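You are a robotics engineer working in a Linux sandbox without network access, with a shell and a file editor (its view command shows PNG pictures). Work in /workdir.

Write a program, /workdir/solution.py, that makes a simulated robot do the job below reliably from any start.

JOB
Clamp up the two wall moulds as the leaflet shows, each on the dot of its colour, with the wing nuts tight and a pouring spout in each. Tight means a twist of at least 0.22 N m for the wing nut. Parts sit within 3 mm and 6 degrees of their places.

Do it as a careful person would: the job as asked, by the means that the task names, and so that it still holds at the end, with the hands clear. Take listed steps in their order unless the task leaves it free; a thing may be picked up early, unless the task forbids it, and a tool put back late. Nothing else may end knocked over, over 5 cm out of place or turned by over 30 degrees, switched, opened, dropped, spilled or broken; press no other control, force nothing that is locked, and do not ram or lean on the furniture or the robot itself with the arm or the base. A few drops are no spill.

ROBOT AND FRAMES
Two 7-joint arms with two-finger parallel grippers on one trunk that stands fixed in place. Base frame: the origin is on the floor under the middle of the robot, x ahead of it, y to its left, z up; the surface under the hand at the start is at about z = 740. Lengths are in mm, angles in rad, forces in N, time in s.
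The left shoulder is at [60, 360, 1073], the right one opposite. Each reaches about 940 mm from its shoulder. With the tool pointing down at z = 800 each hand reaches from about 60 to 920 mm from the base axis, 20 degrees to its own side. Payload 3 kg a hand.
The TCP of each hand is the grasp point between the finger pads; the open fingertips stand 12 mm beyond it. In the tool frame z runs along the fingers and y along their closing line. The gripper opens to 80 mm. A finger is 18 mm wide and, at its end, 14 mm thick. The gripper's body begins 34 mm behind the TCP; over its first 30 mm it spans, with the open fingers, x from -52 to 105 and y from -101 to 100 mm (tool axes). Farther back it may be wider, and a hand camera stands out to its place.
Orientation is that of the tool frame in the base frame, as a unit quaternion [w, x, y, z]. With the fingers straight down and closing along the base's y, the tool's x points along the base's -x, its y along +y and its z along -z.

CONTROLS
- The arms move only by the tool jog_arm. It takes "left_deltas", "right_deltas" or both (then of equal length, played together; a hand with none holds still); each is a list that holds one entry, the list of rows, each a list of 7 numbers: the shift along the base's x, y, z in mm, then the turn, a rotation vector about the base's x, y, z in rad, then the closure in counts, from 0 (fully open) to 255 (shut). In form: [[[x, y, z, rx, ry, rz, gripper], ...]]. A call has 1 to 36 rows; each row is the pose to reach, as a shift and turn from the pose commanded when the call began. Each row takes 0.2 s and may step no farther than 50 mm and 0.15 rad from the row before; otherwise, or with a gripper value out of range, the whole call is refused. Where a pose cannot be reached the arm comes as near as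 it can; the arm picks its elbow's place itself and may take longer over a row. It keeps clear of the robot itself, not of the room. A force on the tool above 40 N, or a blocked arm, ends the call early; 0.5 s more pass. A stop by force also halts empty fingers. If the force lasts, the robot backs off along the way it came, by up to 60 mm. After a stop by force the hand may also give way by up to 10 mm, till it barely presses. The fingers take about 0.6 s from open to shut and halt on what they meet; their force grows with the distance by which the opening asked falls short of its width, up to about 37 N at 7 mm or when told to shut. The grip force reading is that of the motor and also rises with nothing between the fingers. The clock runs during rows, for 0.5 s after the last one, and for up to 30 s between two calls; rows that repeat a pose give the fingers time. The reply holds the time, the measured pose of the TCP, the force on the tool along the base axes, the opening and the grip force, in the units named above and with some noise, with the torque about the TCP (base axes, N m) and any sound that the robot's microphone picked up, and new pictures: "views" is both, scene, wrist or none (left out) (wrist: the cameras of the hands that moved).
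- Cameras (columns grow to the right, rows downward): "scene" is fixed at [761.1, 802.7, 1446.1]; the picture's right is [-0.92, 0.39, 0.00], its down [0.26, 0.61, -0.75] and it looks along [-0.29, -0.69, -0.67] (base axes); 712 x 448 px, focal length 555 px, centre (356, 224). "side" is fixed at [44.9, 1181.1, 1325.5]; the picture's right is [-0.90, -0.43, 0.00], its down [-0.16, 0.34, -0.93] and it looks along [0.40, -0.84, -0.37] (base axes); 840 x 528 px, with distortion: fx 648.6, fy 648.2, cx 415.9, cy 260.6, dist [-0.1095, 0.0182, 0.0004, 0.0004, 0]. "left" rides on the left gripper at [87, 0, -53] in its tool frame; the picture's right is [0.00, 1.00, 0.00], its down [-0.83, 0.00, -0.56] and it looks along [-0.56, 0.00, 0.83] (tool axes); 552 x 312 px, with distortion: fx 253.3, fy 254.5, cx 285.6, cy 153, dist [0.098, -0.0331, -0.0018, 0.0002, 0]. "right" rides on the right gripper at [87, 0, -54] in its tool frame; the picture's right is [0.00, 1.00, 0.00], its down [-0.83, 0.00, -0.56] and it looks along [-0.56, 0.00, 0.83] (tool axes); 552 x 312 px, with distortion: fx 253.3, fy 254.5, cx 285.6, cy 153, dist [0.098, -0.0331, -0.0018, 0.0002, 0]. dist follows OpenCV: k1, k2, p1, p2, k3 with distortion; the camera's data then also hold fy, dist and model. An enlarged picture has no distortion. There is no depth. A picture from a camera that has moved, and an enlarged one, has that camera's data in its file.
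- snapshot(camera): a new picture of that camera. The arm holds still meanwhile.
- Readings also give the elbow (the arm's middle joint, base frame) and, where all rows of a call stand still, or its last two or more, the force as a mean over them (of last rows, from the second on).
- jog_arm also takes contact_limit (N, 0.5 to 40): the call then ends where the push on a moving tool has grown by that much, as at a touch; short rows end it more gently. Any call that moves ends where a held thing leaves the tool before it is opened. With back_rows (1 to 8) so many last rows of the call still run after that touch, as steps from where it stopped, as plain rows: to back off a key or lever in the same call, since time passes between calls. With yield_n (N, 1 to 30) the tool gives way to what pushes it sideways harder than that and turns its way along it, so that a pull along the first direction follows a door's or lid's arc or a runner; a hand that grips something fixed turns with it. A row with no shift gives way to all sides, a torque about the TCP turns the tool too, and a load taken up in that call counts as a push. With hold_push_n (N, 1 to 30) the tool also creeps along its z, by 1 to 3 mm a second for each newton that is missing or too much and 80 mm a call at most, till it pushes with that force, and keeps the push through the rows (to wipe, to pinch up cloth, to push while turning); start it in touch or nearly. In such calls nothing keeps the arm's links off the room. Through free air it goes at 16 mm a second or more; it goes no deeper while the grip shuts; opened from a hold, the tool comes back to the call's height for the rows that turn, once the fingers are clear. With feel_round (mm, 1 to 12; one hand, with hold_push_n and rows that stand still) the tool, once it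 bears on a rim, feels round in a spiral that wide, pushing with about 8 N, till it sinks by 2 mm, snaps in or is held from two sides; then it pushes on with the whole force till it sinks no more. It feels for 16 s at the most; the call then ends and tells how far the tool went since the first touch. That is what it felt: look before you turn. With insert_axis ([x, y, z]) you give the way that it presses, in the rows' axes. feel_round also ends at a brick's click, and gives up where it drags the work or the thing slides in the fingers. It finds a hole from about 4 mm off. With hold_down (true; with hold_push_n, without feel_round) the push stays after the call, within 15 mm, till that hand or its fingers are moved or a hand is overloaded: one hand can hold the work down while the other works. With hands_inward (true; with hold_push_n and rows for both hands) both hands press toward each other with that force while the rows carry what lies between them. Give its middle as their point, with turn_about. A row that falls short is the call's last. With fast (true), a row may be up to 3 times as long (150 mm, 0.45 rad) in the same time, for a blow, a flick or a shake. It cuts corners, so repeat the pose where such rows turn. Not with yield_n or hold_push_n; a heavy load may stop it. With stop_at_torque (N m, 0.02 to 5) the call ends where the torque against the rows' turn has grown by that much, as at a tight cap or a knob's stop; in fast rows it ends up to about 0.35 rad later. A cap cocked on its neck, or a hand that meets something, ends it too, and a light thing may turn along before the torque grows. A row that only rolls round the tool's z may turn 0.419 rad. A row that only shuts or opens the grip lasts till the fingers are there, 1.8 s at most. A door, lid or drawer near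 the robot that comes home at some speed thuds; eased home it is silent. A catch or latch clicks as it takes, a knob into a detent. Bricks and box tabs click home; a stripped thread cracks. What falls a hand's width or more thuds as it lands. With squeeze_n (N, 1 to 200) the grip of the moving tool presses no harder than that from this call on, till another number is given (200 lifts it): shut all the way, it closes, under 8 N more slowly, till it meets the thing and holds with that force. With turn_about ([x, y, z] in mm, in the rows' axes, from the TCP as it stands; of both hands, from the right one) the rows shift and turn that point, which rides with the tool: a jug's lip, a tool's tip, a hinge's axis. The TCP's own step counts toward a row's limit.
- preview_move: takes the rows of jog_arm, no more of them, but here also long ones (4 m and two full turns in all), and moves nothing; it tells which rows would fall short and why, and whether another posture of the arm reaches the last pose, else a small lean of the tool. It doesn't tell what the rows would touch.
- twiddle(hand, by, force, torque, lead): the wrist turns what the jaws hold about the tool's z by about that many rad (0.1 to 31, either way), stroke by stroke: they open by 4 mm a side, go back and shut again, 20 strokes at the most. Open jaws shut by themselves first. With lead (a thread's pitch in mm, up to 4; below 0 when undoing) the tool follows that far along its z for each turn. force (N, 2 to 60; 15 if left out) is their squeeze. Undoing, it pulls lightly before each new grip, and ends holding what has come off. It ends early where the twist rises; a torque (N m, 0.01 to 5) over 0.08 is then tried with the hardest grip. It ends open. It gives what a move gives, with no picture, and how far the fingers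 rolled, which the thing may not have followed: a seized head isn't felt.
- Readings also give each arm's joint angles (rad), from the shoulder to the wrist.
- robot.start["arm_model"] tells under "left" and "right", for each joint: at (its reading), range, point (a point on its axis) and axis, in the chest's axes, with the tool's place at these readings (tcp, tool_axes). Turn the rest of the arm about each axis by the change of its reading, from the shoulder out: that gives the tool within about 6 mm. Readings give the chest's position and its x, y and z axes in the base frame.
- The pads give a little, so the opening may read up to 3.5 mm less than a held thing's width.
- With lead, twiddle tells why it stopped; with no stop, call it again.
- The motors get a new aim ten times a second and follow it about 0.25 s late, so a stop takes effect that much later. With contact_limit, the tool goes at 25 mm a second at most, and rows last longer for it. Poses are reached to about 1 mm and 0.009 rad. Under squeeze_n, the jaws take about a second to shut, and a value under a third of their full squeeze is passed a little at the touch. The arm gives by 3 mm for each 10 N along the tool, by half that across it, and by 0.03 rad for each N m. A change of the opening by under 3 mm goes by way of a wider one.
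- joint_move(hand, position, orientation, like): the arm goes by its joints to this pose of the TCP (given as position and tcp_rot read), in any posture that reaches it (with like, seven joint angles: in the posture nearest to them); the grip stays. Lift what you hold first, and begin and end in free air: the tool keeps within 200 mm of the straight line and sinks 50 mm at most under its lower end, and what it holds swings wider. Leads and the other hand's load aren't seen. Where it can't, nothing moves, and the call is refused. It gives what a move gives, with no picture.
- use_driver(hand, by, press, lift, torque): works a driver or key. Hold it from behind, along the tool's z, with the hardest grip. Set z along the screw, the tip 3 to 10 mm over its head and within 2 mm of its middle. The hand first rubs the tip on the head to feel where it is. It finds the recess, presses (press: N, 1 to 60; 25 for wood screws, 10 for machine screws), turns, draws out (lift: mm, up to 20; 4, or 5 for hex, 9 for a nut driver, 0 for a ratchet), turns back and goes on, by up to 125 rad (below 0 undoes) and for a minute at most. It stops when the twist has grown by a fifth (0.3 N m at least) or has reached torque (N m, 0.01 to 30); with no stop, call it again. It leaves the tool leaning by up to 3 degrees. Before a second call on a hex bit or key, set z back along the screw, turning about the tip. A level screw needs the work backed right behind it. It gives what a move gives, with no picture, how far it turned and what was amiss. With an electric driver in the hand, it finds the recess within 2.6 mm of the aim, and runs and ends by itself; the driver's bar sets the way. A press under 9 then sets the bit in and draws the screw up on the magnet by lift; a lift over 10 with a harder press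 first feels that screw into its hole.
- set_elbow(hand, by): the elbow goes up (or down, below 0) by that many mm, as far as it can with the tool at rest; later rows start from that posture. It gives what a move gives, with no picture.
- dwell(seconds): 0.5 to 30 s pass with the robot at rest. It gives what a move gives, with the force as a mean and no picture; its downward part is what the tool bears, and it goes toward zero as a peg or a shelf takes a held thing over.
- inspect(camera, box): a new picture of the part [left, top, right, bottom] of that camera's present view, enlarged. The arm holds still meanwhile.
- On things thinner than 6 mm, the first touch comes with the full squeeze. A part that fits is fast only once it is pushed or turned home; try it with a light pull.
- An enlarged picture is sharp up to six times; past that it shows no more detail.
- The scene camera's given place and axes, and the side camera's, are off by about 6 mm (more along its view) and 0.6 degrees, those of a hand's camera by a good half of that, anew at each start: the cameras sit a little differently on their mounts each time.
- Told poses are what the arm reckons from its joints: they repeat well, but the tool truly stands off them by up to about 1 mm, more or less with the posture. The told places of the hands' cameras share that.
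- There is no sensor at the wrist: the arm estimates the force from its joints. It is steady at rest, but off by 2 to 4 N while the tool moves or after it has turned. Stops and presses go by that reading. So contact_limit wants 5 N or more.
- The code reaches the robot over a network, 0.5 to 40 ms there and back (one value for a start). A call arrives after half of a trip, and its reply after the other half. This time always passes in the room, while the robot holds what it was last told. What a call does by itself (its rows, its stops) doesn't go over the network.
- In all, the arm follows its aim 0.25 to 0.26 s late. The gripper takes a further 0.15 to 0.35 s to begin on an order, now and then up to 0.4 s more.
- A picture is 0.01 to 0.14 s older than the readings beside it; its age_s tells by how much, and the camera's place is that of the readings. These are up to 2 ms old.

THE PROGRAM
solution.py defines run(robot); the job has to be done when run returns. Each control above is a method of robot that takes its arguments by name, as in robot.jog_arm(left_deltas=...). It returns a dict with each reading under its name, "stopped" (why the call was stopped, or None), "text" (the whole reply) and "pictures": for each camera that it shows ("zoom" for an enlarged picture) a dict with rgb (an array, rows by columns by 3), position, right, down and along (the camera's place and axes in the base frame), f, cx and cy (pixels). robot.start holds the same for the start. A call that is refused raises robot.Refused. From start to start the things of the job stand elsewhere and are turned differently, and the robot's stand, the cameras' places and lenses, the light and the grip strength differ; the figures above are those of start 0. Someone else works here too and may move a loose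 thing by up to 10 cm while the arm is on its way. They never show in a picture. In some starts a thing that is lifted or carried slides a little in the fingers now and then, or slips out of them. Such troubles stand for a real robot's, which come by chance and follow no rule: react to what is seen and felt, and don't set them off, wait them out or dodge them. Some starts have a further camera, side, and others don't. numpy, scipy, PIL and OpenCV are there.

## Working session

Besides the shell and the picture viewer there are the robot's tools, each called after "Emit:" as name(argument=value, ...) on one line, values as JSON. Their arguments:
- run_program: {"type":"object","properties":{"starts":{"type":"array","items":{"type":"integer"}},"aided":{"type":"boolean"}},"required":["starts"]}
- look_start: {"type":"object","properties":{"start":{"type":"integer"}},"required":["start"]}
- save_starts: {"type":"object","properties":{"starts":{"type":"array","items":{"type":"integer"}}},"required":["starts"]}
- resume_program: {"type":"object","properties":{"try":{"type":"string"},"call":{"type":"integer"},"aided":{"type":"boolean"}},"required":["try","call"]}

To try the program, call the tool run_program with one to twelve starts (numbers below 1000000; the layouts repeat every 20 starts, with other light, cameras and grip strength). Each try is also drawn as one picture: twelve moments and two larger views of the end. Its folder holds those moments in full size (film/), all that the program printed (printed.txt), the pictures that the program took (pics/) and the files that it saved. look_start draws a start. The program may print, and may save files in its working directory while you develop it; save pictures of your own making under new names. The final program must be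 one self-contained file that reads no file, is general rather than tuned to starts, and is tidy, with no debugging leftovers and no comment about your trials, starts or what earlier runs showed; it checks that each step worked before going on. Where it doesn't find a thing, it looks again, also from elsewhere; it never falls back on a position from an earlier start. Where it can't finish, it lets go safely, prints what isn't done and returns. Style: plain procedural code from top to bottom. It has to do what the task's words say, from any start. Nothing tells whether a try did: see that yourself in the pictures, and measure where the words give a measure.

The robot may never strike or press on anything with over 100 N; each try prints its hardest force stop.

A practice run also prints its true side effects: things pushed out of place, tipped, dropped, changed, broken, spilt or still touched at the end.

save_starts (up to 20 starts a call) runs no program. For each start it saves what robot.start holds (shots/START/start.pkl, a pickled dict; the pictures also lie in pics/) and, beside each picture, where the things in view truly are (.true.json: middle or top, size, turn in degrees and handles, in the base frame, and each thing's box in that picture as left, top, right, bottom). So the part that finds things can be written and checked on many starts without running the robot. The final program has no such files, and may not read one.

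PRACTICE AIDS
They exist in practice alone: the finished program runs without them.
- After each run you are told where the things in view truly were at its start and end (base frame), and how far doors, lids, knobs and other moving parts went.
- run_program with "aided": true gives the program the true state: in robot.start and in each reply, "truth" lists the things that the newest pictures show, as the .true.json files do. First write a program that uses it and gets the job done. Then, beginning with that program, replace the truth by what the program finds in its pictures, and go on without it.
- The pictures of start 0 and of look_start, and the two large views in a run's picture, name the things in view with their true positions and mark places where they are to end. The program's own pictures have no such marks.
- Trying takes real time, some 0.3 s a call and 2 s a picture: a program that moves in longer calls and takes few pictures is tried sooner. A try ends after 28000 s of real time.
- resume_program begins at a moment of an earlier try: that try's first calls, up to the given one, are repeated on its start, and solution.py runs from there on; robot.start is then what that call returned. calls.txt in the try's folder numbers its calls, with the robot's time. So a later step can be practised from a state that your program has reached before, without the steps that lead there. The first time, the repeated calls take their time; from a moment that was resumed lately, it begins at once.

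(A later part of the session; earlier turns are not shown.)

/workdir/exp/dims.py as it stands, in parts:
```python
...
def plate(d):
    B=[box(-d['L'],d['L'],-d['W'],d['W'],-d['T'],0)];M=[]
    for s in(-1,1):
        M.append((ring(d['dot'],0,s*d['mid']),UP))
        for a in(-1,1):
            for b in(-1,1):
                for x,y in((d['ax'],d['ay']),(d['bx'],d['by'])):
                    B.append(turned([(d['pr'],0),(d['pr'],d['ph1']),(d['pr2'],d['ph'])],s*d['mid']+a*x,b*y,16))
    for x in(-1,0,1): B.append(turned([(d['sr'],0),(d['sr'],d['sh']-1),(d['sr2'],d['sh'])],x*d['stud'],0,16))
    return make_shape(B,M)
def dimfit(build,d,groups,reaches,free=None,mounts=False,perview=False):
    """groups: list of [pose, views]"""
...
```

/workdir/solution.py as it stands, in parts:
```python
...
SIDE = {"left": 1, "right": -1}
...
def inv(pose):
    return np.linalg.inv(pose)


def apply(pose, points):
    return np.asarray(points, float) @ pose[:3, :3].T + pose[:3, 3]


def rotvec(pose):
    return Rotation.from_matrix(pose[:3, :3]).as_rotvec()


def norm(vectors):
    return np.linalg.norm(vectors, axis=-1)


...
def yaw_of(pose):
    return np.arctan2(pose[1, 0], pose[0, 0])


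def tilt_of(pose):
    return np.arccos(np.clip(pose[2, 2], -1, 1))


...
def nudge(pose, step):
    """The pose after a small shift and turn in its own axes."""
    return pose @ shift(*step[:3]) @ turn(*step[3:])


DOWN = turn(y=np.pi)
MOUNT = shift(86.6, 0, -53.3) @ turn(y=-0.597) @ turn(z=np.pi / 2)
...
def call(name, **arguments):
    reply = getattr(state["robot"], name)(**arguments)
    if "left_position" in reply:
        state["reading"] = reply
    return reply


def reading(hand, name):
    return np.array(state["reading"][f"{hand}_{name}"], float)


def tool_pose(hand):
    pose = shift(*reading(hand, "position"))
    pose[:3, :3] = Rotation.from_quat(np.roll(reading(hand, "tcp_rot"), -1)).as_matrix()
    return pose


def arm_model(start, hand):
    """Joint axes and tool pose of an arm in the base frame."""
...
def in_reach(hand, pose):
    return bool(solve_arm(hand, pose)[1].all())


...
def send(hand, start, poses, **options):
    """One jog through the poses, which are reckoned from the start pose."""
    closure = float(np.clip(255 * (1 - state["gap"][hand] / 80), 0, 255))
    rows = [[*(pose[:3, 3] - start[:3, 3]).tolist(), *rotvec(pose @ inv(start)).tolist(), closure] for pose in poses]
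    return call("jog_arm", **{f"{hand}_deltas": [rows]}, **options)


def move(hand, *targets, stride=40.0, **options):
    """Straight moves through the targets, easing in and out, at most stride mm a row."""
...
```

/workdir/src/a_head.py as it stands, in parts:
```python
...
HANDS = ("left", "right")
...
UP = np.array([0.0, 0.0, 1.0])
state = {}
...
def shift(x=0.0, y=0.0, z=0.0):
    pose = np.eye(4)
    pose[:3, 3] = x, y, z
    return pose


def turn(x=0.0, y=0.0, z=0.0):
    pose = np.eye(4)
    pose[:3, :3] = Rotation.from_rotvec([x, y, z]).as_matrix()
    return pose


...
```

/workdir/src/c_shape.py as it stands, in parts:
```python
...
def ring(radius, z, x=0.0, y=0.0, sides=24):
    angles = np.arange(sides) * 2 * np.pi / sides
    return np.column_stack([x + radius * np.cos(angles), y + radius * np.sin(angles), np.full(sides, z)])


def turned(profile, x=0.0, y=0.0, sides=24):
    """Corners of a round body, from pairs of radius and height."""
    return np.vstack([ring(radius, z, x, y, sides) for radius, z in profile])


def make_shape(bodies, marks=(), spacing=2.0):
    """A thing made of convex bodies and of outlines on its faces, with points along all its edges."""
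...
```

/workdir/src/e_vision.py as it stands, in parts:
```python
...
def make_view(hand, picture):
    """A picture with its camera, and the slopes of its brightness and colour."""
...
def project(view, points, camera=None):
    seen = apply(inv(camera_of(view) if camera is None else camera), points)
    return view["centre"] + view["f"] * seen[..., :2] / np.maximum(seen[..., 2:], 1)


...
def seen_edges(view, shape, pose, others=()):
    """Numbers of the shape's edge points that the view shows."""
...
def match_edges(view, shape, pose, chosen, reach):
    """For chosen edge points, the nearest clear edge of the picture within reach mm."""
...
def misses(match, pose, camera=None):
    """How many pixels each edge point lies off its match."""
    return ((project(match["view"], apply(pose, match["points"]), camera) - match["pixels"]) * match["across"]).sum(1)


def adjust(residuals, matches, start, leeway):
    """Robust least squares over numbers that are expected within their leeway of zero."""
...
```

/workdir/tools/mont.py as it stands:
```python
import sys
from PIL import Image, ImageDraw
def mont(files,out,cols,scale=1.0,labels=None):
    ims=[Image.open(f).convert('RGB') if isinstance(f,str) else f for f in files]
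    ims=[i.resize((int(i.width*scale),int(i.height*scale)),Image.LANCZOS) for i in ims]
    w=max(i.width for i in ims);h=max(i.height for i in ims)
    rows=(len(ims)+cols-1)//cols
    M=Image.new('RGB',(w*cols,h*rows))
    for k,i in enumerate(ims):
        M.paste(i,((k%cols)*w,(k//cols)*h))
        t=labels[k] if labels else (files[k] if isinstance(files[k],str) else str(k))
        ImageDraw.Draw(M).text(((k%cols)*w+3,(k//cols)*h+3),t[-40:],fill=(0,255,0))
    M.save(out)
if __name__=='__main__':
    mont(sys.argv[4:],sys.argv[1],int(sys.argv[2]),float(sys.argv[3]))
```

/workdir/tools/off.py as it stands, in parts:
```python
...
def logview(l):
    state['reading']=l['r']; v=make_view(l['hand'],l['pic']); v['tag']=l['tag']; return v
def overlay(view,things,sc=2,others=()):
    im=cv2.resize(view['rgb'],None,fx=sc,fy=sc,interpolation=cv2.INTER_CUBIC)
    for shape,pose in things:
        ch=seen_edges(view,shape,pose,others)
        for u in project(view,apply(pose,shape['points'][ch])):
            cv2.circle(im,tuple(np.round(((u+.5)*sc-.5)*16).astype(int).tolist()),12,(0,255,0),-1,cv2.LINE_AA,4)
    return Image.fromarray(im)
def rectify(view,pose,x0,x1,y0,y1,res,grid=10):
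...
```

View /workdir/view/a.png

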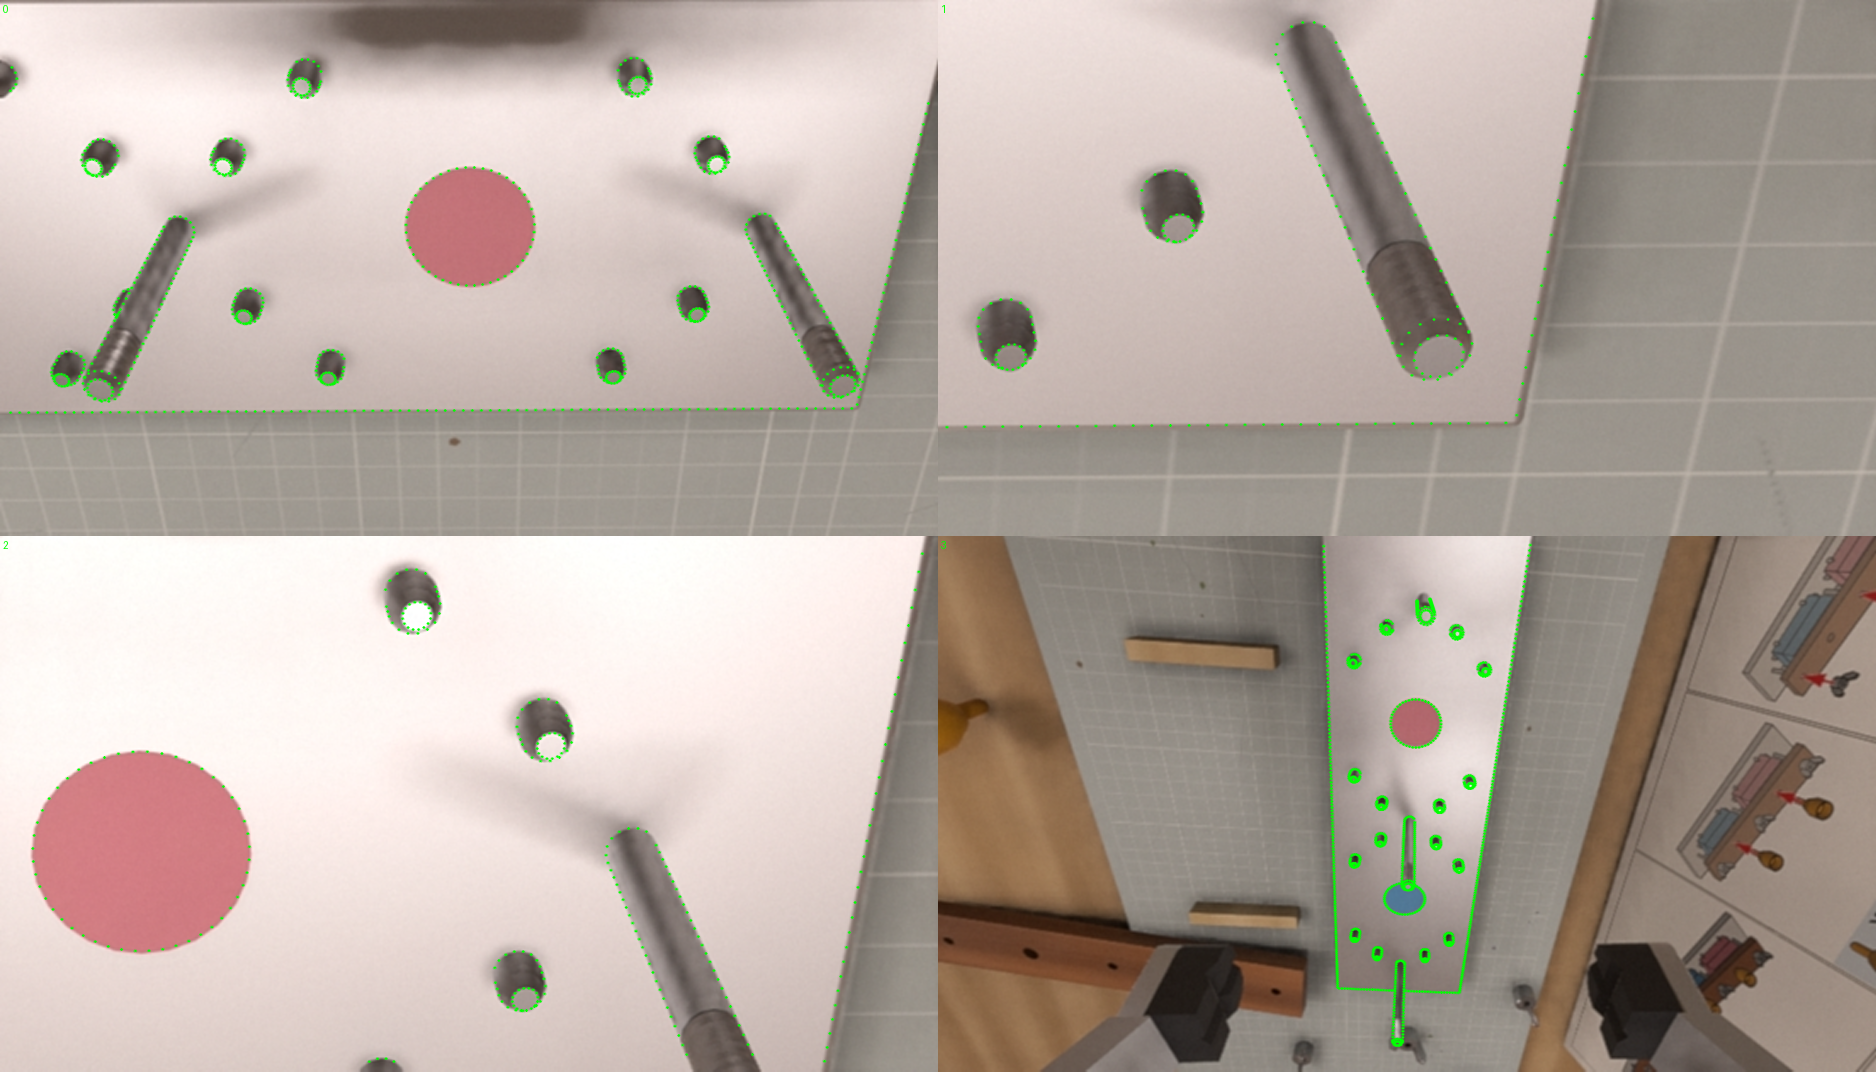

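```bash
cd /workdir; sed -i "s/B=\[box(-d\['L'\],d\['L'\],-d\['W'\],d\['W'\],-d\['T'\],0)\]/B=[np.vstack([box(-145,145,-45,45,-14,-d['T']),box(-d['L'],d['L'],-d['W'],d['W'],-2,0)])]/" exp/dims.py
cat > exp/m3.py <<'E'
exec(open('exp/dims.py').read())
state['mount']=pickle.load(open('exp/mount0.pkl','rb'))
d=dict(L=144,W=44,T=1,dot=12.95,mid=58,ax=30,ay=31,bx=46,by=16,pr=2.9,ph1=4.8,pr2=1.57,ph=7,sr=2.95,sr2=2.0,sh=58,stud=116)
P=shift(695,45,765)@turn(z=-np.pi/2)
G=[[P,[v for v in V if v['tag'] in('plate','stud') and v['hand']==h]] for h in HANDS]
dimfit(plate,d,G,[3,2,1,1],free=['dot'],mounts=True)
sh=dimfit(plate,d,G,[1,.7,.5,.5,.5],free=['L','W','T','dot','pr','ph1','pr2','ph','sr','sr2','sh'],mounts=True,perview=True)
for g in G: print(np.std([v['off'] for v in g[1]],0)*[1,1,1,1e3,1e3,1e3])
pickle.dump(state['mount'],open('exp/mount0b.pkl','wb'))
E
python3 exp/m3.py
cat > exp/m4.py <<'E'
exec(open('exp/dims.py').read())
state['mount']=pickle.load(open('exp/mount0b.pkl','rb'))
L4=pickle.load(open('runs/004_start0/log.pkl','rb'))
V+=[logview(l) for l in L4 if 'box' in l and l['tag'] in('nut','keyedb','bar')]
T=lambda t:[v for v in V if v['tag']==t]
rad=np.radians
def nut(d):
    B=[turned([(d['r0'],0),(d['r1'],d['h'])])]
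    for s in(-1,1): B.append(np.array([[s*x,y,z] for x,z in((5.5,d['z0']),(d['x1'],d['z0']),(d['x2'],d['z2']),(d['x3'],d['H']),(d['x4'],d['H']),(5.5,d['z5'])) for y in(-d['t'],d['t'])]))
    return make_shape(B,[(ring(d['b'],d['h']),UP)],1)
d=dict(r0=8,r1=7.5,h=11,z0=3,x1=10,x2=18,z2=13,x3=17,H=20,x4=11.5,z5=10.5,t=1.6,b=3.1)
G=[[shift(619,-191,751)@turn(z=rad(82)),T('nut')]]
dimfit(nut,d,G,[2,1.5,1],free=['b']);sh=dimfit(nut,d,G,[1,1,.7,.5,.5,.3,.3],perview=True)
ims=[overlay(v,[(sh,G[0][0])],1.2) for v in T('nut')[::2]]
def spout(d):
    return make_shape([turned([(d['r0'],0),(d['r1'],d['z0']),(d['r1'],d['z1'])]),turned([(d['r2'],d['z1']),(d['R'],d['z2']),(d['R'],46)])],[(ring(d['ri'],46),UP)],1)
d=dict(r0=3.5,r1=4.5,z0=2,z1=18,r2=6,z2=32,R=15,ri=13.5)
G=[[shift(468,389,740),T('spout')]]
dimfit(spout,d,G,[2,1.5,1],free=['ri']);sh=dimfit(spout,d,G,[1.5,1,1,.7,.5,.5,.3,.3],perview=True)
ims+=[overlay(v,[(sh,G[0][0])],1.2) for v in T('spout')[:1]]
def holed(d): return make_shape([box(-d['L'],d['L'],-d['W'],d['W'],0,d['H'])],[(ring(d['r'],d['H'],d['x'],d['y']),UP)])
d=dict(L=42.5,W=27.5,H=18,r=5,x=0,y=0)
G=[[shift(686,282,751)@turn(z=rad(-111)),T('holed')]]
dimfit(holed,d,G,[2,1.5,1],free=['r']);sh=dimfit(holed,d,G,[1,.7,.5,.3,.3],free=['W','H','r','x','y'],perview=True)
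ims+=[overlay(v,[(sh,G[0][0])],1.2) for v in T('holed')[:1]]
for s,tag,P in((1,'keyed',shift(632,401,758)@turn(z=rad(-84))@turn(y=rad(-9))@shift(z=-11.5)),(-1,'keyedb',shift(770,-271,751)@turn(z=rad(-60)))):
    def keyed(d): return make_shape([box(-d['L'],d['L'],-d['W'],d['W'],0,d['H'])]+[turned([(d['k0'],d['H']),(d['k1'],d['kh'])],a*s*d['kx'],-a*d['ky']) for a in(-1,1)],
       [(np.array([[s*x,y,d['H']] for x,y in((-d['cx'],-d['cy']),(d['cx'],-d['cy']),(d['cx'],d['cy']),(d['x1'],d['cy']),(d['x2'],d['y2']),(-d['cx'],d['y2']))]),UP)])
    d=dict(L=42.5,W=27.5,H=18,k0=4.3,k1=3,kh=23,kx=33.5,ky=18,cx=25,cy=17,x1=21,x2=-17,y2=-7.5)
    G=[[P,T(tag)]]
    dimfit(keyed,d,G,[3,2,1.5,1],free=['k1']);sh=dimfit(keyed,d,G,[1,.7,.5,.3,.3],free=list(d)[1:],perview=True)
    ims+=[overlay(v,[(sh,G[0][0])],1.2) for v in T(tag)[:1]]
def bar(d): return make_shape([box(-d['L'],d['L'],-d['W'],d['W'],0,d['H'])],[(ring(d['r'+str(abs(k)%2)],d['H'],k*58),UP) for k in range(-2,3)])
d=dict(L=135,W=25,H=12,r0=3.7,r1=5.5)
G=[[shift(494,-89,756)@turn(z=rad(-4))@turn(y=rad(-4.3))@shift(z=-6),T('bar')]]
dimfit(bar,d,G,[3,2,1.5,1],free=['r1']);sh=dimfit(bar,d,G,[1,.7,.5,.3,.3],perview=True)
ims+=[overlay(v,[(sh,G[0][0])],1.2) for v in T('bar')[1:3]]
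mont(ims,'view/a.png',3)
E
python3 exp/m4.py | grep -v ^res
```

```text
{'L': 144.0, 'W': 44.0, 'T': 1.0, 'dot': 12.91, 'mid': 58.0, 'ax': 30.0, 'ay': 31.0, 'bx': 46.0, 'by': 16.0, 'pr': 2.9, 'ph1': 4.8, 'pr2': 1.57, 'ph': 7.0, 'sr': 2.95, 'sr2': 2.0, 'sh': 58.0, 'stud': 116.0}
res [0.203 0.639 0.134 0.415 0.261 0.269 0.286 0.462 0.264 0.629 0.159 0.207 0.488 0.129 0.153 0.181 0.71  0.122 0.21  0.171 0.435 0.141 0.484 0.137 0.214 0.423]
[695.39  45.24 765.12] yaw -89.99 tilt 0.16
[695.25  45.4  764.69] yaw -90.11 tilt 0.22
left [0.847 0.608 2.348] [-0.118  0.172  0.326]
right [-1.321  0.019  0.241] [ 0.581 -0.066  0.102]
{'L': 143.85, 'W': 44.02, 'T': 4.19, 'dot': 12.93, 'mid': 58.0, 'ax': 30.0, 'ay': 31.0, 'bx': 46.0, 'by': 16.0, 'pr': 2.86, 'ph1': 4.69, 'pr2': 1.57, 'ph': 7.03, 'sr': 2.94, 'sr2': 1.99, 'sh': 58.09, 'stud': 116.0}
res [0.09  0.431 0.1   0.348 0.122 0.096 0.093 0.344 0.099 0.365 0.092 0.107 0.365 0.04  0.035 0.087 0.561 0.087 0.107 0.098 0.332 0.117 0.263 0.078 0.085 0.337]
[695.43  45.27 765.22] yaw -89.99 tilt 0.08
[695.1   45.41 764.54] yaw -89.93 tilt 0.18
left [1.053 0.822 2.346] [-0.152  0.114  0.323]
right [-1.306 -0.321  0.289] [ 0.594  0.036 -0.042]
[0.094 0.068 0.18  0.456 0.524 0.308]
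[0.072 0.069 0.146 0.364 0.349 0.387]
{'r0': 8.0, 'r1': 7.5, 'h': 11.0, 'z0': 3.0, 'x1': 10.0, 'x2': 18.0, 'z2': 13.0, 'x3': 17.0, 'H': 20.0, 'x4': 11.5, 'z5': 10.5, 't': 1.6, 'b': 3.26}
[ 619.13 -190.91  750.61] yaw 81.83 tilt 0.71
{'r0': 7.96, 'r1': 8.05, 'h': 11.08, 'z0': 3.28, 'x1': 10.84, 'x2': 17.92, 'z2': 12.86, 'x3': 16.68, 'H': 20.01, 'x4': 11.0, 'z5': 10.32, 't': 1.68, 'b': 3.27}
[ 619.17 -190.81  750.67] yaw 81.98 tilt 0.10
{'r0': 3.5, 'r1': 4.5, 'z0': 2.0, 'z1': 18.0, 'r2': 6.0, 'z2': 32.0, 'R': 15.0, 'ri': 13.67}
[468.7  389.33 739.69] yaw 0.86 tilt 0.19
{'r0': 3.77, 'r1': 4.36, 'z0': 1.29, 'z1': 17.7, 'r2': 6.25, 'z2': 31.82, 'R': 15.02, 'ri': 13.66}
[468.65 389.06 739.77] yaw 1.86 tilt 0.20
{'L': 42.5, 'W': 27.5, 'H': 18.0, 'r': 5.2, 'x': 0.0, 'y': 0.0}
[686.52 282.26 750.72] yaw -110.79 tilt 1.07
{'L': 42.5, 'W': 27.52, 'H': 18.03, 'r': 5.22, 'x': 0.11, 'y': 0.03}
[686.44 282.24 750.49] yaw -110.91 tilt 0.14
{'L': 42.5, 'W': 27.5, 'H': 18.0, 'k0': 4.3, 'k1': 2.83, 'kh': 23.0, 'kx': 33.5, 'ky': 18.0, 'cx': 25.0, 'cy': 17.0, 'x1': 21.0, 'x2': -17.0, 'y2': -7.5}
[632.78 399.37 746.67] yaw -83.84 tilt 8.86
{'L': 42.5, 'W': 27.52, 'H': 17.84, 'k0': 4.1, 'k1': 2.84, 'kh': 23.15, 'kx': 33.18, 'ky': 18.15, 'cx': 25.25, 'cy': 17.12, 'x1': 20.6, 'x2': -16.82, 'y2': -7.23}
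[632.9  399.23 746.38] yaw -83.62 tilt 9.06
{'L': 42.5, 'W': 27.5, 'H': 18.0, 'k0': 4.3, 'k1': 2.83, 'kh': 23.0, 'kx': 33.5, 'ky': 18.0, 'cx': 25.0, 'cy': 17.0, 'x1': 21.0, 'x2': -17.0, 'y2': -7.5}
[ 770.19 -270.69  750.01] yaw -59.69 tilt 0.63
{'L': 42.5, 'W': 27.42, 'H': 17.45, 'k0': 4.0, 'k1': 2.85, 'kh': 22.83, 'kx': 33.21, 'ky': 18.13, 'cx': 25.17, 'cy': 17.07, 'x1': 20.33, 'x2': -17.04, 'y2': -7.14}
[ 770.36 -270.35  750.03] yaw -59.62 tilt 0.27
{'L': 135.0, 'W': 25.0, 'H': 12.0, 'r0': 3.7, 'r1': 5.24}
[494.27 -88.87 749.7 ] yaw -4.36 tilt 4.33
{'L': 134.97, 'W': 24.98, 'H': 11.64, 'r0': 3.26, 'r1': 5.24}
[494.1  -89.06 750.37] yaw -4.35 tilt 4.28
```

View /workdir/view/a.png

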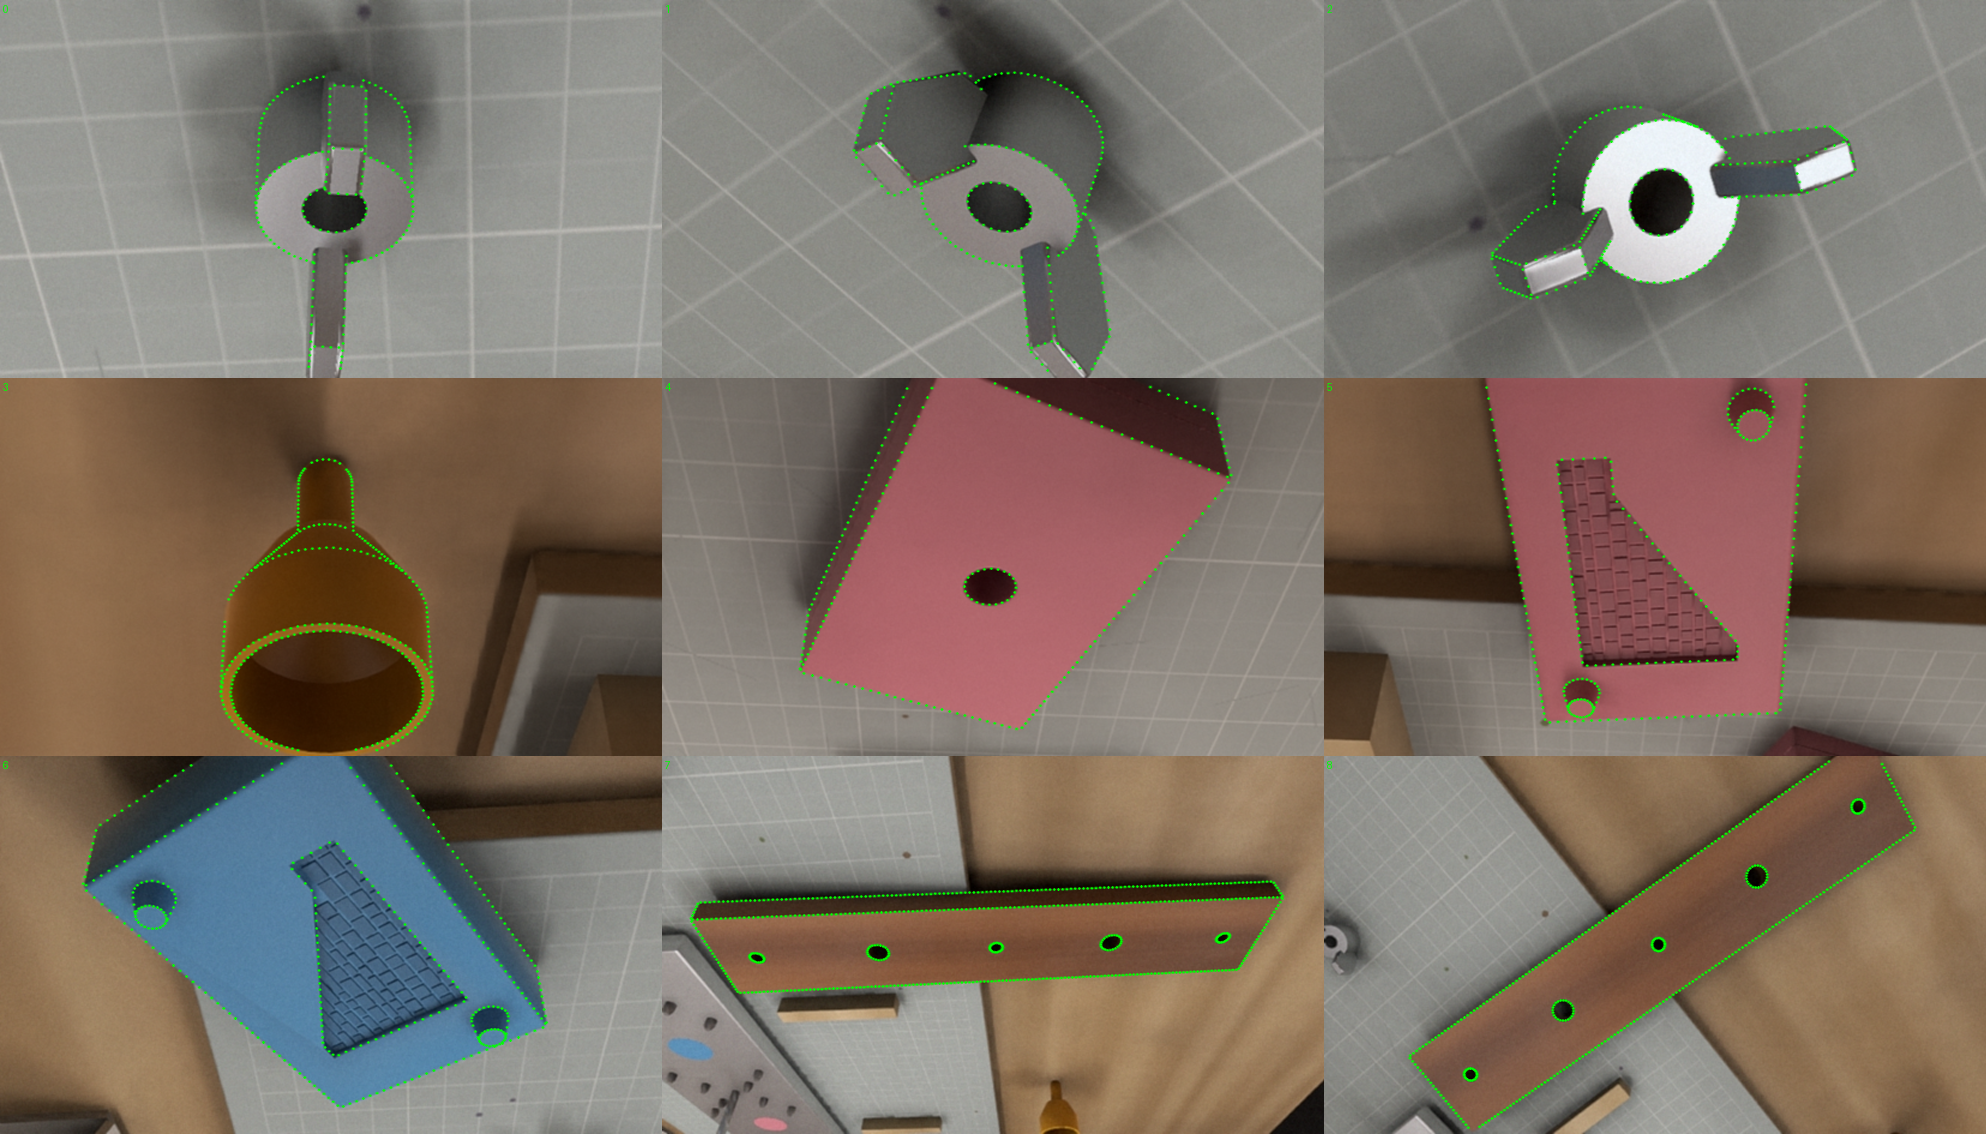

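```bash
cd /workdir
cat > exp/m5.py <<'E'
exec(open('exp/dims.py').read())
state['mount']=pickle.load(open('exp/mount0b.pkl','rb'))
B=shift(655,45,751)@turn(z=-np.pi/2)
def start_view(s,h):
    d=pickle.load(open(f'shots/{s}/start.pkl','rb'));p=dict(d['pictures'][h]);state['reading']=d
    K=np.array([[p['f'],0,p['cx']-.5],[0,p['fy'],p['cy']-.5],[0,0,1]]);K2=K.copy();K2[1,1]=p['f']
    p['rgb']=cv2.undistort(p['rgb'],K,p['dist'],None,K2);return make_view(h,p)
sv=start_view(0,'left')
Lf=shift(932,27,740)@turn(z=np.radians(-88))@shift(y=-96.5)@turn(x=np.radians(55))
mont([rectify(V[22],B@shift(z=26),-330,-140,-170,-60,3.3),rectify(V[12],B@shift(z=12),-120,120,-120,0,2.7),rectify(sv,Lf,-240,60,-20,340,1.3,20),
 rectify(V[27],V[27]['tool']@shift(9,0,0)@turn(z=np.pi/2)@turn(x=np.pi/2),-22,22,-15,15,14,5),rectify(V[24],V[24]['tool']@shift(9,40,0)@turn(z=np.pi/2)@turn(x=np.pi/2),-22,22,-15,15,14,5)],'view/a.png',3)
for s in (1,6,11,13,15):
    T={t['name']:t for f in glob.glob(f'shots/{s}/pics/*.true.json') for t in json.load(open(f))['things']}
    print(T['moulding leaflet'])
# leaflet corners from scene pictures
def ray(s,u,v):
    p=pickle.load(open(f'shots/{s}/start.pkl','rb'))['pictures']['scene'];return p['position'],p['along']+p['right']*(u/.85-p['cx'])/p['f']+p['down']*(v/.85-p['cy'])/p['f']
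for (u,v),y in (((1098-605,78),293),((1110-605,236),-127),((999-605,271),-127),((1012-605,121),293)):
    o,d=ray(1,u,v);print(o+d*(y-o[1])/d[1])
for (u,v),y in (((712-605,416-380),-157),((798-605,515-380),-157),((727-605,645-380),263)):
    o,d=ray(13,u,v);print(o+d*(y-o[1])/d[1])
for s,pts in ((2,((1408-1210,77),(1648-1210,73),(1679-1210,378))),(1,((849-605,17),(1075-605,44),(1093-605,378))),(7,((745-605,793-760),(985-605,778-760)))):
  for u,v in pts:
    o,d=ray(s,u,v);print('table',s,o+d*(740-o[2])/d[2])
E
python3 exp/m5.py
```

```text
{'name': 'moulding leaflet', 'centre': [925.0, 83.0, 873.0], 'size': [420.0, 193.0, 265.0], 'yaw': -90.0, 'tilt': 0, 'foot_top_z': [740.0, 1005.0], 'box': [-4, 189, 275, 318]}
{'name': 'moulding leaflet', 'centre': [968.0, 44.0, 873.0], 'size': [420.0, 193.0, 265.0], 'yaw': -90.0, 'tilt': 0, 'foot_top_z': [740.0, 1005.0], 'box': [-4, 178, 285, 318]}
{'name': 'moulding leaflet', 'centre': [936.0, -4.0, 873.0], 'size': [420.0, 193.0, 265.0], 'yaw': -91.0, 'tilt': 0, 'foot_top_z': [740.0, 1005.0], 'box': [-4, 191, 272, 318]}
{'name': 'moulding leaflet', 'centre': [1027.0, 53.0, 873.0], 'size': [420.0, 193.0, 265.0], 'yaw': -89.0, 'tilt': 0, 'foot_top_z': [740.0, 1005.0], 'box': [112, 209, 363, 316]}
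{'name': 'moulding leaflet', 'centre': [923.0, 11.0, 873.0], 'size': [420.0, 193.0, 265.0], 'yaw': -89.0, 'tilt': 0, 'foot_top_z': [740.0, 1005.0], 'box': [-4, 209, 275, 318]}
[972.856 293.    993.106]
[ 968.788 -127.    1001.88 ]
[ 820.57  -127.     748.946]
[813.33  293.    808.863]
[1084.772 -157.     991.032]
[ 931.57  -157.     725.426]
[941.316 263.    725.563]
table 2 [1045.957 -631.724  740.   ]
table 2 [ 230.937 -822.798  740.   ]
table 2 [239.086 389.004 740.   ]
table 1 [208.651 748.672 740.   ]
table 1 [1018.465  754.903  740.   ]
table 1 [1031.131 -318.943  740.   ]
table 7 [1151.226 -579.744  740.   ]
table 7 [ 367.835 -581.44   740.   ]
```

View /workdir/view/a.png

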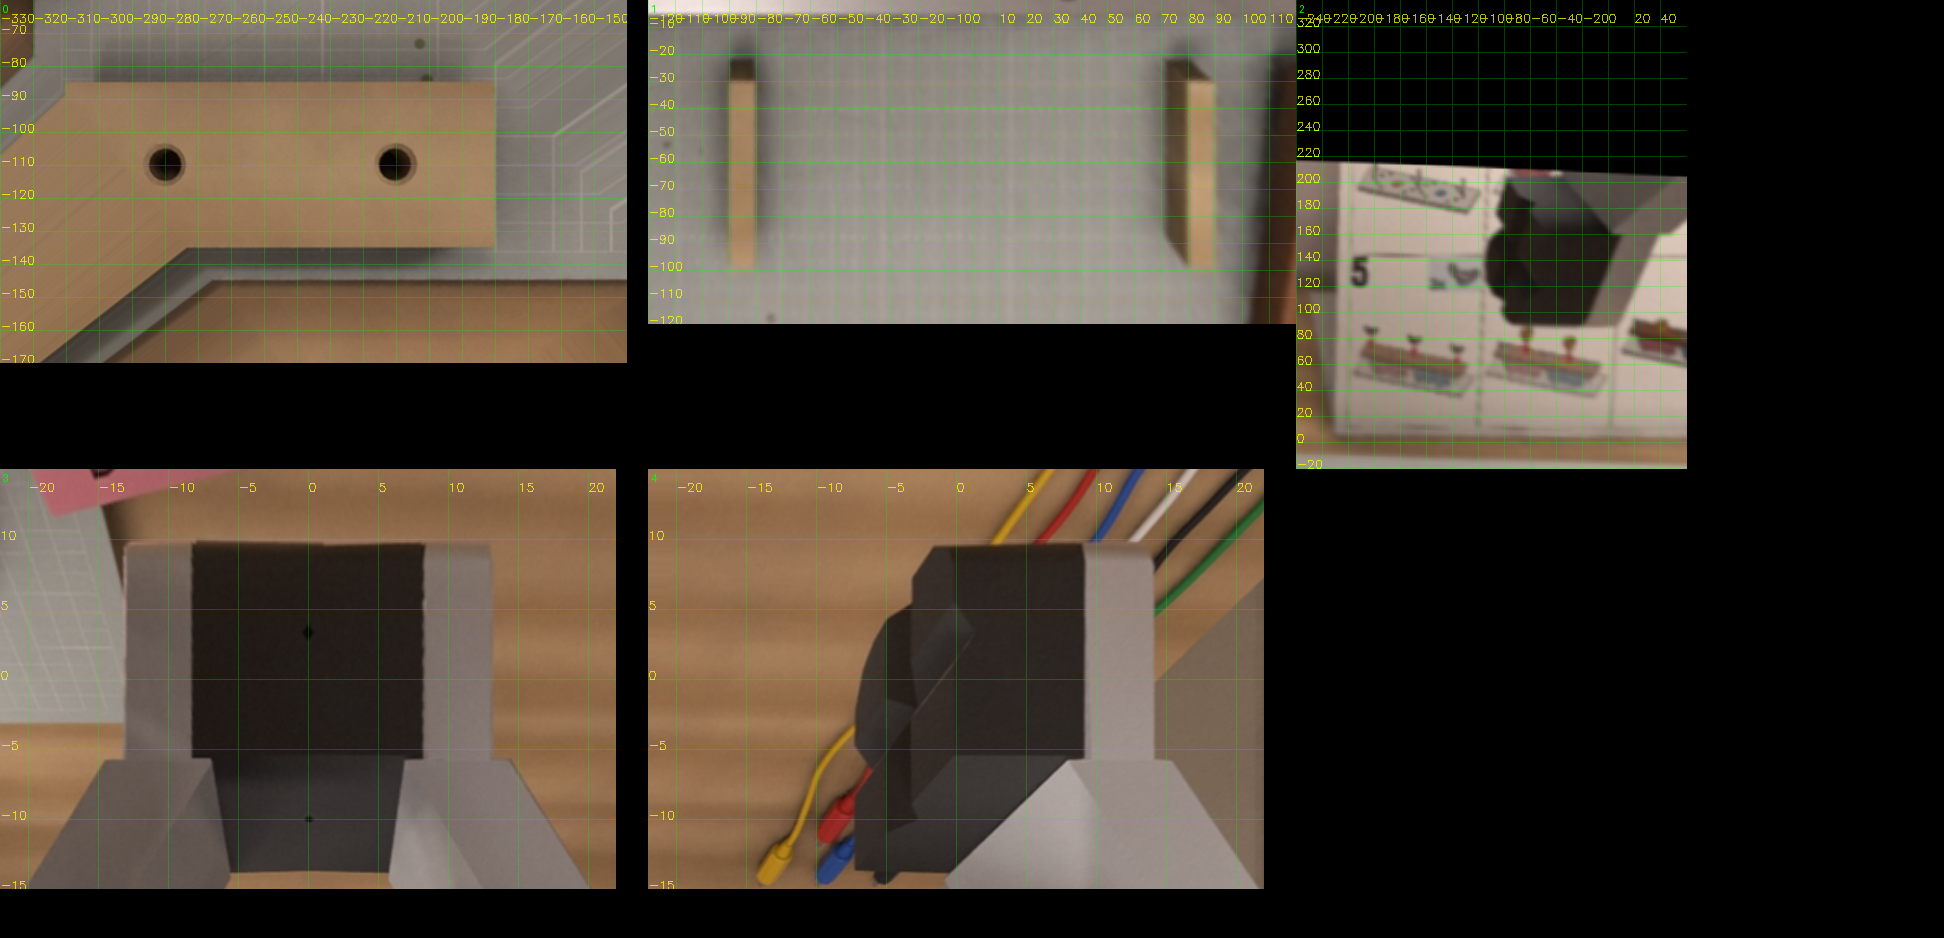

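```bash
cd /workdir; cat > src/d_parts.py <<'E'

STUDS = (-116.0, 0.0, 116.0)
DOTS = {"pink": -58.0, "blue": 58.0}
PLATE_TOP, STUD_TOP, HALF_HEIGHT, BAR_HEIGHT, BOARD_HEIGHT = 14.0, 72.0, 18.0, 12.0, 11.0
BAR_TOP = PLATE_TOP + 2 * HALF_HEIGHT + BAR_HEIGHT


def plate_shape():
    bodies = [np.vstack([box(-145, 145, -45, 45, 0, 13), box(-144, 144, -44, 44, 1, PLATE_TOP)])]
    bodies += [turned([(2.95, PLATE_TOP), (2.95, 71), (2, STUD_TOP)], x, 0, 16) for x in STUDS]
    for dot, (x, y), a, b in itertools.product(DOTS.values(), ((30, 31), (46, 16)), (-1, 1), (-1, 1)):
        bodies.append(turned([(2.9, PLATE_TOP), (2.9, 18.7), (1.57, 21)], dot + a * x, b * y, 14))
    return make_shape(bodies, [(ring(12.95, PLATE_TOP, x), UP) for x in DOTS.values()], 3.0)


def keyed_shape(mirror):
    keys = [turned([(4.05, HALF_HEIGHT), (2.85, 23)], 33.2 * a * mirror, -18.15 * a) for a in (-1, 1)]
    cavity = [(-25.2, -17.1), (25.2, -17.1), (25.2, 17.1), (20.5, 17.1), (-17, -7.2), (-25.2, -7.2)]
    outline = np.array([[mirror * x, y, HALF_HEIGHT] for x, y in cavity])
    return make_shape([box(-42.5, 42.5, -27.5, 27.5, 0, HALF_HEIGHT), *keys], [(outline, UP)])


def bore(radius, height, x=0.0):
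    return [(ring(radius, height, x), UP), (ring(radius, 0, x), -UP)]


def nut_shape():
    wing = [(5.5, 3.2), (10.85, 3.2), (17.95, 12.9), (16.7, 20), (11, 20), (5.5, 10.3)]
    wings = [np.array([[a * x, y, z] for x, z in wing for y in (-1.7, 1.7)]) for a in (-1, 1)]
    return make_shape([turned([(8, 0), (8, 11)]), *wings], bore(3.27, 11), 1.0)


def leaflet_shape():
    section = [(0, 0), (0, 3), (139.5, 265), (143, 263), (4, 0)]
    return make_shape([np.array([[x, y, z] for y, z in section for x in (-210, 210)], float)], spacing=5.0)


SHAPES = {
    "plate": plate_shape(),
    "pink keyed half": keyed_shape(1),
    "blue keyed half": keyed_shape(-1),
    "holed half": make_shape([box(-42.5, 42.5, -27.5, 27.5, 0, HALF_HEIGHT)], bore(5.23, HALF_HEIGHT)),
    "bar": make_shape([box(-135, 135, -25, 25, 0, BAR_HEIGHT)],
                      [mark for x in STUDS for mark in bore(3.27, BAR_HEIGHT, x)]
                      + [mark for x in DOTS.values() for mark in bore(5.23, BAR_HEIGHT, x)], 3.0),
    "nut": nut_shape(),
    "spout": make_shape([turned([(3.75, 0), (4.4, 1.3), (4.4, 18)]), turned([(6.3, 18), (15, 32), (15, 46)])],
                        [(ring(13.66, 46), UP)], 1.5),
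    "board": make_shape([box(-330, 330, -150, 150, 0, BOARD_HEIGHT), box(-310, -180, -135, -85, BOARD_HEIGHT, 37),
                         box(-90, -80, -100, -30, BOARD_HEIGHT, 23), box(80, 90, -100, -30, BOARD_HEIGHT, 23)],
                        spacing=5.0),
    "leaflet": leaflet_shape(),
    "finger": make_shape([box(-9.7, 9.7, -0.5, 14.5, -7, 11.7),
                          np.vstack([box(-10, 10, 7, 16, -8, -6), box(-11, 11, 10, 27, -35, -26)])]),
}
HAND_BODIES = [np.vstack([box(-21, 21, -103, 103, -45, -32), box(-33, 33, -103, 103, -110, -80)]),
               box(-54, -25, -28, 28, -85, -42),
               np.array([[x, y, z] for x, z in ((98, -47), (112, -70), (86, -85), (70, -61)) for y in (-15, 15)], float),
               np.array([[x, y, z] for x, z in ((80, -66), (80, -80), (25, -88), (25, -100)) for y in (-6, 6)], float),
               turned([(47, -108), (92, -112), (92, -140), (60, -260)], sides=12)]


def kind_of(name):
    return next(kind for kind in ("plate", "keyed", "holed", "bar", "nut", "spout", "board", "leaflet") if kind in name)


def shape_of(name):
    return next(shape for kind, shape in SHAPES.items() if kind in name)

E
cat > src/f_look.py <<'E'

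def picture(hand, points=None, margin=6):
    """A view of the hand's camera, enlarged to the part that holds the points."""
    lens = state["lens"][hand]
    size = np.array(lens["rgb"].shape[1::-1], float)
    low, high = np.zeros(2), size
    if points is not None:
        seen = apply(inv(tool_pose(hand) @ state["mount"][hand]), points)
        rays = np.clip(seen / np.maximum(seen[:, 2:], 1), [-1.3, -1.3, 1], [1.3, 1.3, 1])
        matrix = np.array([[lens["f"], 0, lens["cx"]], [0, lens.get("fy", lens["f"]), lens["cy"]], [0, 0, 1]])
        pixels = cv2.projectPoints(rays, np.zeros(3), np.zeros(3), matrix, lens.get("dist"))[0][:, 0]
        low, high = np.clip(pixels.min(0) - margin, 0, size), np.clip(pixels.max(0) + margin, 0, size)
    extent = size * np.clip(((high - low) / size).max(), 1 / 6, 1)
    corner = np.clip((low + high - extent) / 2, 0, size - extent)
    reply = call("inspect", camera=hand, box=[int(round(value)) for value in (*corner, *(corner + extent))])
    return make_view(hand, reply["pictures"]["zoom"])


def fit_mount(hand, shape, guess, views, others=()):
    """Finds how the hand's camera truly sits, from views of one thing from several sides."""
    def camera(view, values):
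        return view["tool"] @ nudge(MOUNT, values[6:])

    values = np.zeros(12)
    for reach in (6, 5, 4, 3, 2, 1.5, 1, 0.7):
        pose = nudge(guess, values[:6])
        shown = [(view, seen_edges(view, shape, pose, others)) for view in views]
        matches = [match_edges(view, shape, pose, chosen, reach) for view, chosen in shown if len(chosen) > 12]
        values = adjust(lambda v: np.concatenate([misses(m, nudge(guess, v[:6]), camera(m["view"], v)) for m in matches]),
                        matches, values, np.repeat([10, 0.1, 3, 0.008], 3))
        state["mount"][hand] = nudge(MOUNT, values[6:])
    return nudge(guess, values[:6])

E
cat > exp/dev2.py <<'E'

import pickle, time
np.set_printoptions(precision=2, suppress=True, linewidth=170)
VIEWS = []
def show(pose): return f"{pose[:3,3].round(2)} yaw {np.degrees(yaw_of(pose)):.2f} tilt {np.degrees(tilt_of(pose)):.2f}"
def showg(g): return f"{g[:3,3]} rot {np.degrees(rotvec(g@DOWN))}"
def dev_init(robot):
    state.update(robot=robot, reading=robot.start, gap={h: 80.0 for h in HANDS})
    import os
    if "arm_model" in robot.start: state["arms"] = {h: arm_model(robot.start, h) for h in HANDS}
    call("dwell", seconds=0.5)
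    state["lens"] = {h: call("snapshot", camera=h)["pictures"][h] for h in HANDS}
    state["mount"] = {h: MOUNT.copy() for h in HANDS}
def extra(r): return " | ".join(l for l in r["text"].split("\n") if not l.startswith(("left_", "right_", "chest", "left joints allow", "right joints allow")))
def rep(tag, hand, r): print(tag, reading(hand, "position"), "yaw", round(float(yaw_of(tool_pose(hand)@DOWN)), 2), "F", reading(hand, "wrist_force"), "T", reading(hand, "ft_torque"), "o", reading(hand, "opening"), reading(hand, "grip_force"), extra(r))
def grip(hand, gap, **o):
    state["gap"][hand] = gap; T = tool_pose(hand); return send(hand, T, [T], **o)
def see(hand, name, guess, others=(), **o):
    sh = shape_of(name); v = picture(hand, apply(guess, sh["corners"])); P, q = fit(sh, guess, [v], others, **o)
    im = cv2.resize(v["rgb"], None, fx=1.5, fy=1.5)
    for u in project(v, apply(P, sh["points"][seen_edges(v, sh, P, others)])): cv2.circle(im, tuple(np.round(((u+.5)*1.5-.5)*16).astype(int).tolist()), 10, (0,255,0), -1, cv2.LINE_AA, 4)
    cv2.imwrite(f"o{len(VIEWS):03d}.jpg", im[..., ::-1]); VIEWS.append(1)
    return P, q, v
def xpick(hand, name, guess, G):
    up = shift(z=60) @ guess @ G
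    state["gap"][hand] = 80
    hi = up.copy(); hi[2, 3] = 880; cur = tool_pose(hand); cur[2, 3] = max(880, cur[2, 3])
    move(hand, cur, hi, up)
    P, q, v = see(hand, name, guess); print("seen", name, show(P), round(q, 2))
    move(hand, shift(z=15) @ P @ G); r = move(hand, P @ G, contact_limit=8); r = move(hand, P @ G); rep("down", hand, r); print("   want", (P @ G)[:3, 3])
    rep("grip", hand, grip(hand, 0))
    rep("lift", hand, move(hand, hi))
    P, q, v = see(hand, name, tool_pose(hand) @ inv(G)); g = inv(v["tool"]) @ P; print("held", showg(g), round(q, 2), "want", showg(inv(G)))
    return g
def xplace(hand, name, g, plate, spot, hover, others=()):
    T = plate @ spot @ inv(g); hi = T.copy(); hi[2, 3] = 880; hi[0, 3] -= 70
    move(hand, hi)
    plate, q, v = see(hand, "plate", plate, [(shape_of(name), tool_pose(hand) @ g)] + [(shape_of(n), plate @ p) for n, p in others], reaches=(2, 1, .5)); print("plate", show(plate), round(q, 2))
    hi[0, 3] += 70; goal = plate @ shift(z=hover) @ spot
    move(hand, hi, goal @ inv(g))
    for k in range(3):
        P, q, v = see(hand, name, tool_pose(hand) @ g, reaches=(2, 1, .5)); g = inv(v["tool"]) @ P
        E = inv(goal) @ P; print("  off", E[:3, 3], np.degrees(rotvec(E)), round(q, 2), showg(g))
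        if k < 2: move(hand, goal @ inv(P) @ tool_pose(hand))
    T = tool_pose(hand); n = int(hover + 3)
    r = send(hand, T, [shift(z=-k) @ T for k in range(1, n + 1)], contact_limit=8); rep("lower", hand, r)
    E = inv(plate @ spot) @ tool_pose(hand) @ g; print("  end", E[:3, 3], np.degrees(rotvec(E)))
    return plate, g
E
cat > exp/e2.py <<'E'

def run(robot):
    dev_init(robot); rad = np.radians
    plate = shift(695, 45, 751) @ turn(z=-np.pi / 2)
    park = {h: shift(400, 450 * SIDE[h], 1000) @ DOWN for h in HANDS}
    move("left", park["left"])
    for hand in HANDS[::-1]:
        s = SIDE[hand]; P = np.array([695, 45 + 58 * s, 775]); views = []
        for yaw, pitch, roll in ((0,0.1,0),(1.2,0.1,-.3),(-1.5,0,.3),(-3,0.35,0)):
            T = shift(*P) @ turn(z=yaw * s) @ turn(y=pitch) @ turn(x=roll * s) @ DOWN @ shift(*-(MOUNT[:3, 3] + 230 * np.array([-0.42, 0, 0.907])))
            if in_reach(hand, T): move(hand, T); views.append(picture(hand, P + box(-35, 35, -35, 35, -10, 30)))
        print(hand, len(views), show(fit_mount(hand, SHAPES["plate"], plate, views)), (state["mount"][hand] - MOUNT)[:3, 3], np.degrees(rotvec(inv(MOUNT) @ state["mount"][hand])))
        move(hand, park[hand])
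    print({h: state["mount"][h].round(5).tolist() for h in HANDS})
    done = []
    GM = shift(z=15) @ DOWN
    for hand, name, guess, G, spot, hover, w in (
        ("left", "pink keyed half", shift(632.9, 399.2, 746.5) @ turn(z=rad(-84)) @ turn(y=rad(-9)), GM, shift(-58, 0, 14), 12, 55),
        ("right", "blue keyed half", shift(770, -271, 751) @ turn(z=rad(-60)), turn(z=np.pi) @ GM, shift(58, 0, 14), 12, 55),
        ("right", "blue holed half", shift(644, -303, 757) @ turn(z=rad(95)) @ turn(y=rad(-10)) @ shift(z=-9), GM, shift(58, 0, 32) @ turn(z=np.pi), 10, 55),
        ("left", "pink holed half", shift(686, 282, 751) @ turn(z=rad(-111)), GM, shift(-58, 0, 32), 10, 55),
        ("right", "bar", shift(494.1, -89, 750.2) @ turn(z=rad(-4.35)) @ turn(y=rad(-4.3)), shift(z=12) @ DOWN, shift(0, 0, 50) @ turn(z=np.pi), 27, 50)):
        o = HANDS[hand == "left"]
        if norm(tool_pose(o)[:3, 3] - park[o][:3, 3]) > 20: move(o, park[o])
        g = xpick(hand, name, guess, G)
        xplace(hand, name, g, plate, spot, hover, done)
        rep("open", hand, grip(hand, w + 12)); move(hand, shift(z=100) @ tool_pose(hand))
        done.append((name, spot))
        P, q, v = see(hand, name, plate @ spot); print("placed", show(inv(plate) @ P), q)
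    hand = "right"
    g = xpick(hand, "nut", shift(619, -191, 751) @ turn(z=rad(82)), shift(z=13) @ DOWN)
    xplace(hand, "nut", g, plate, shift(116, 0, 68) @ turn(z=-np.pi / 2), 10, done)
E
cat src/*.py exp/dev2.py exp/e2.py > solution.py
```

```text
(no output)
```

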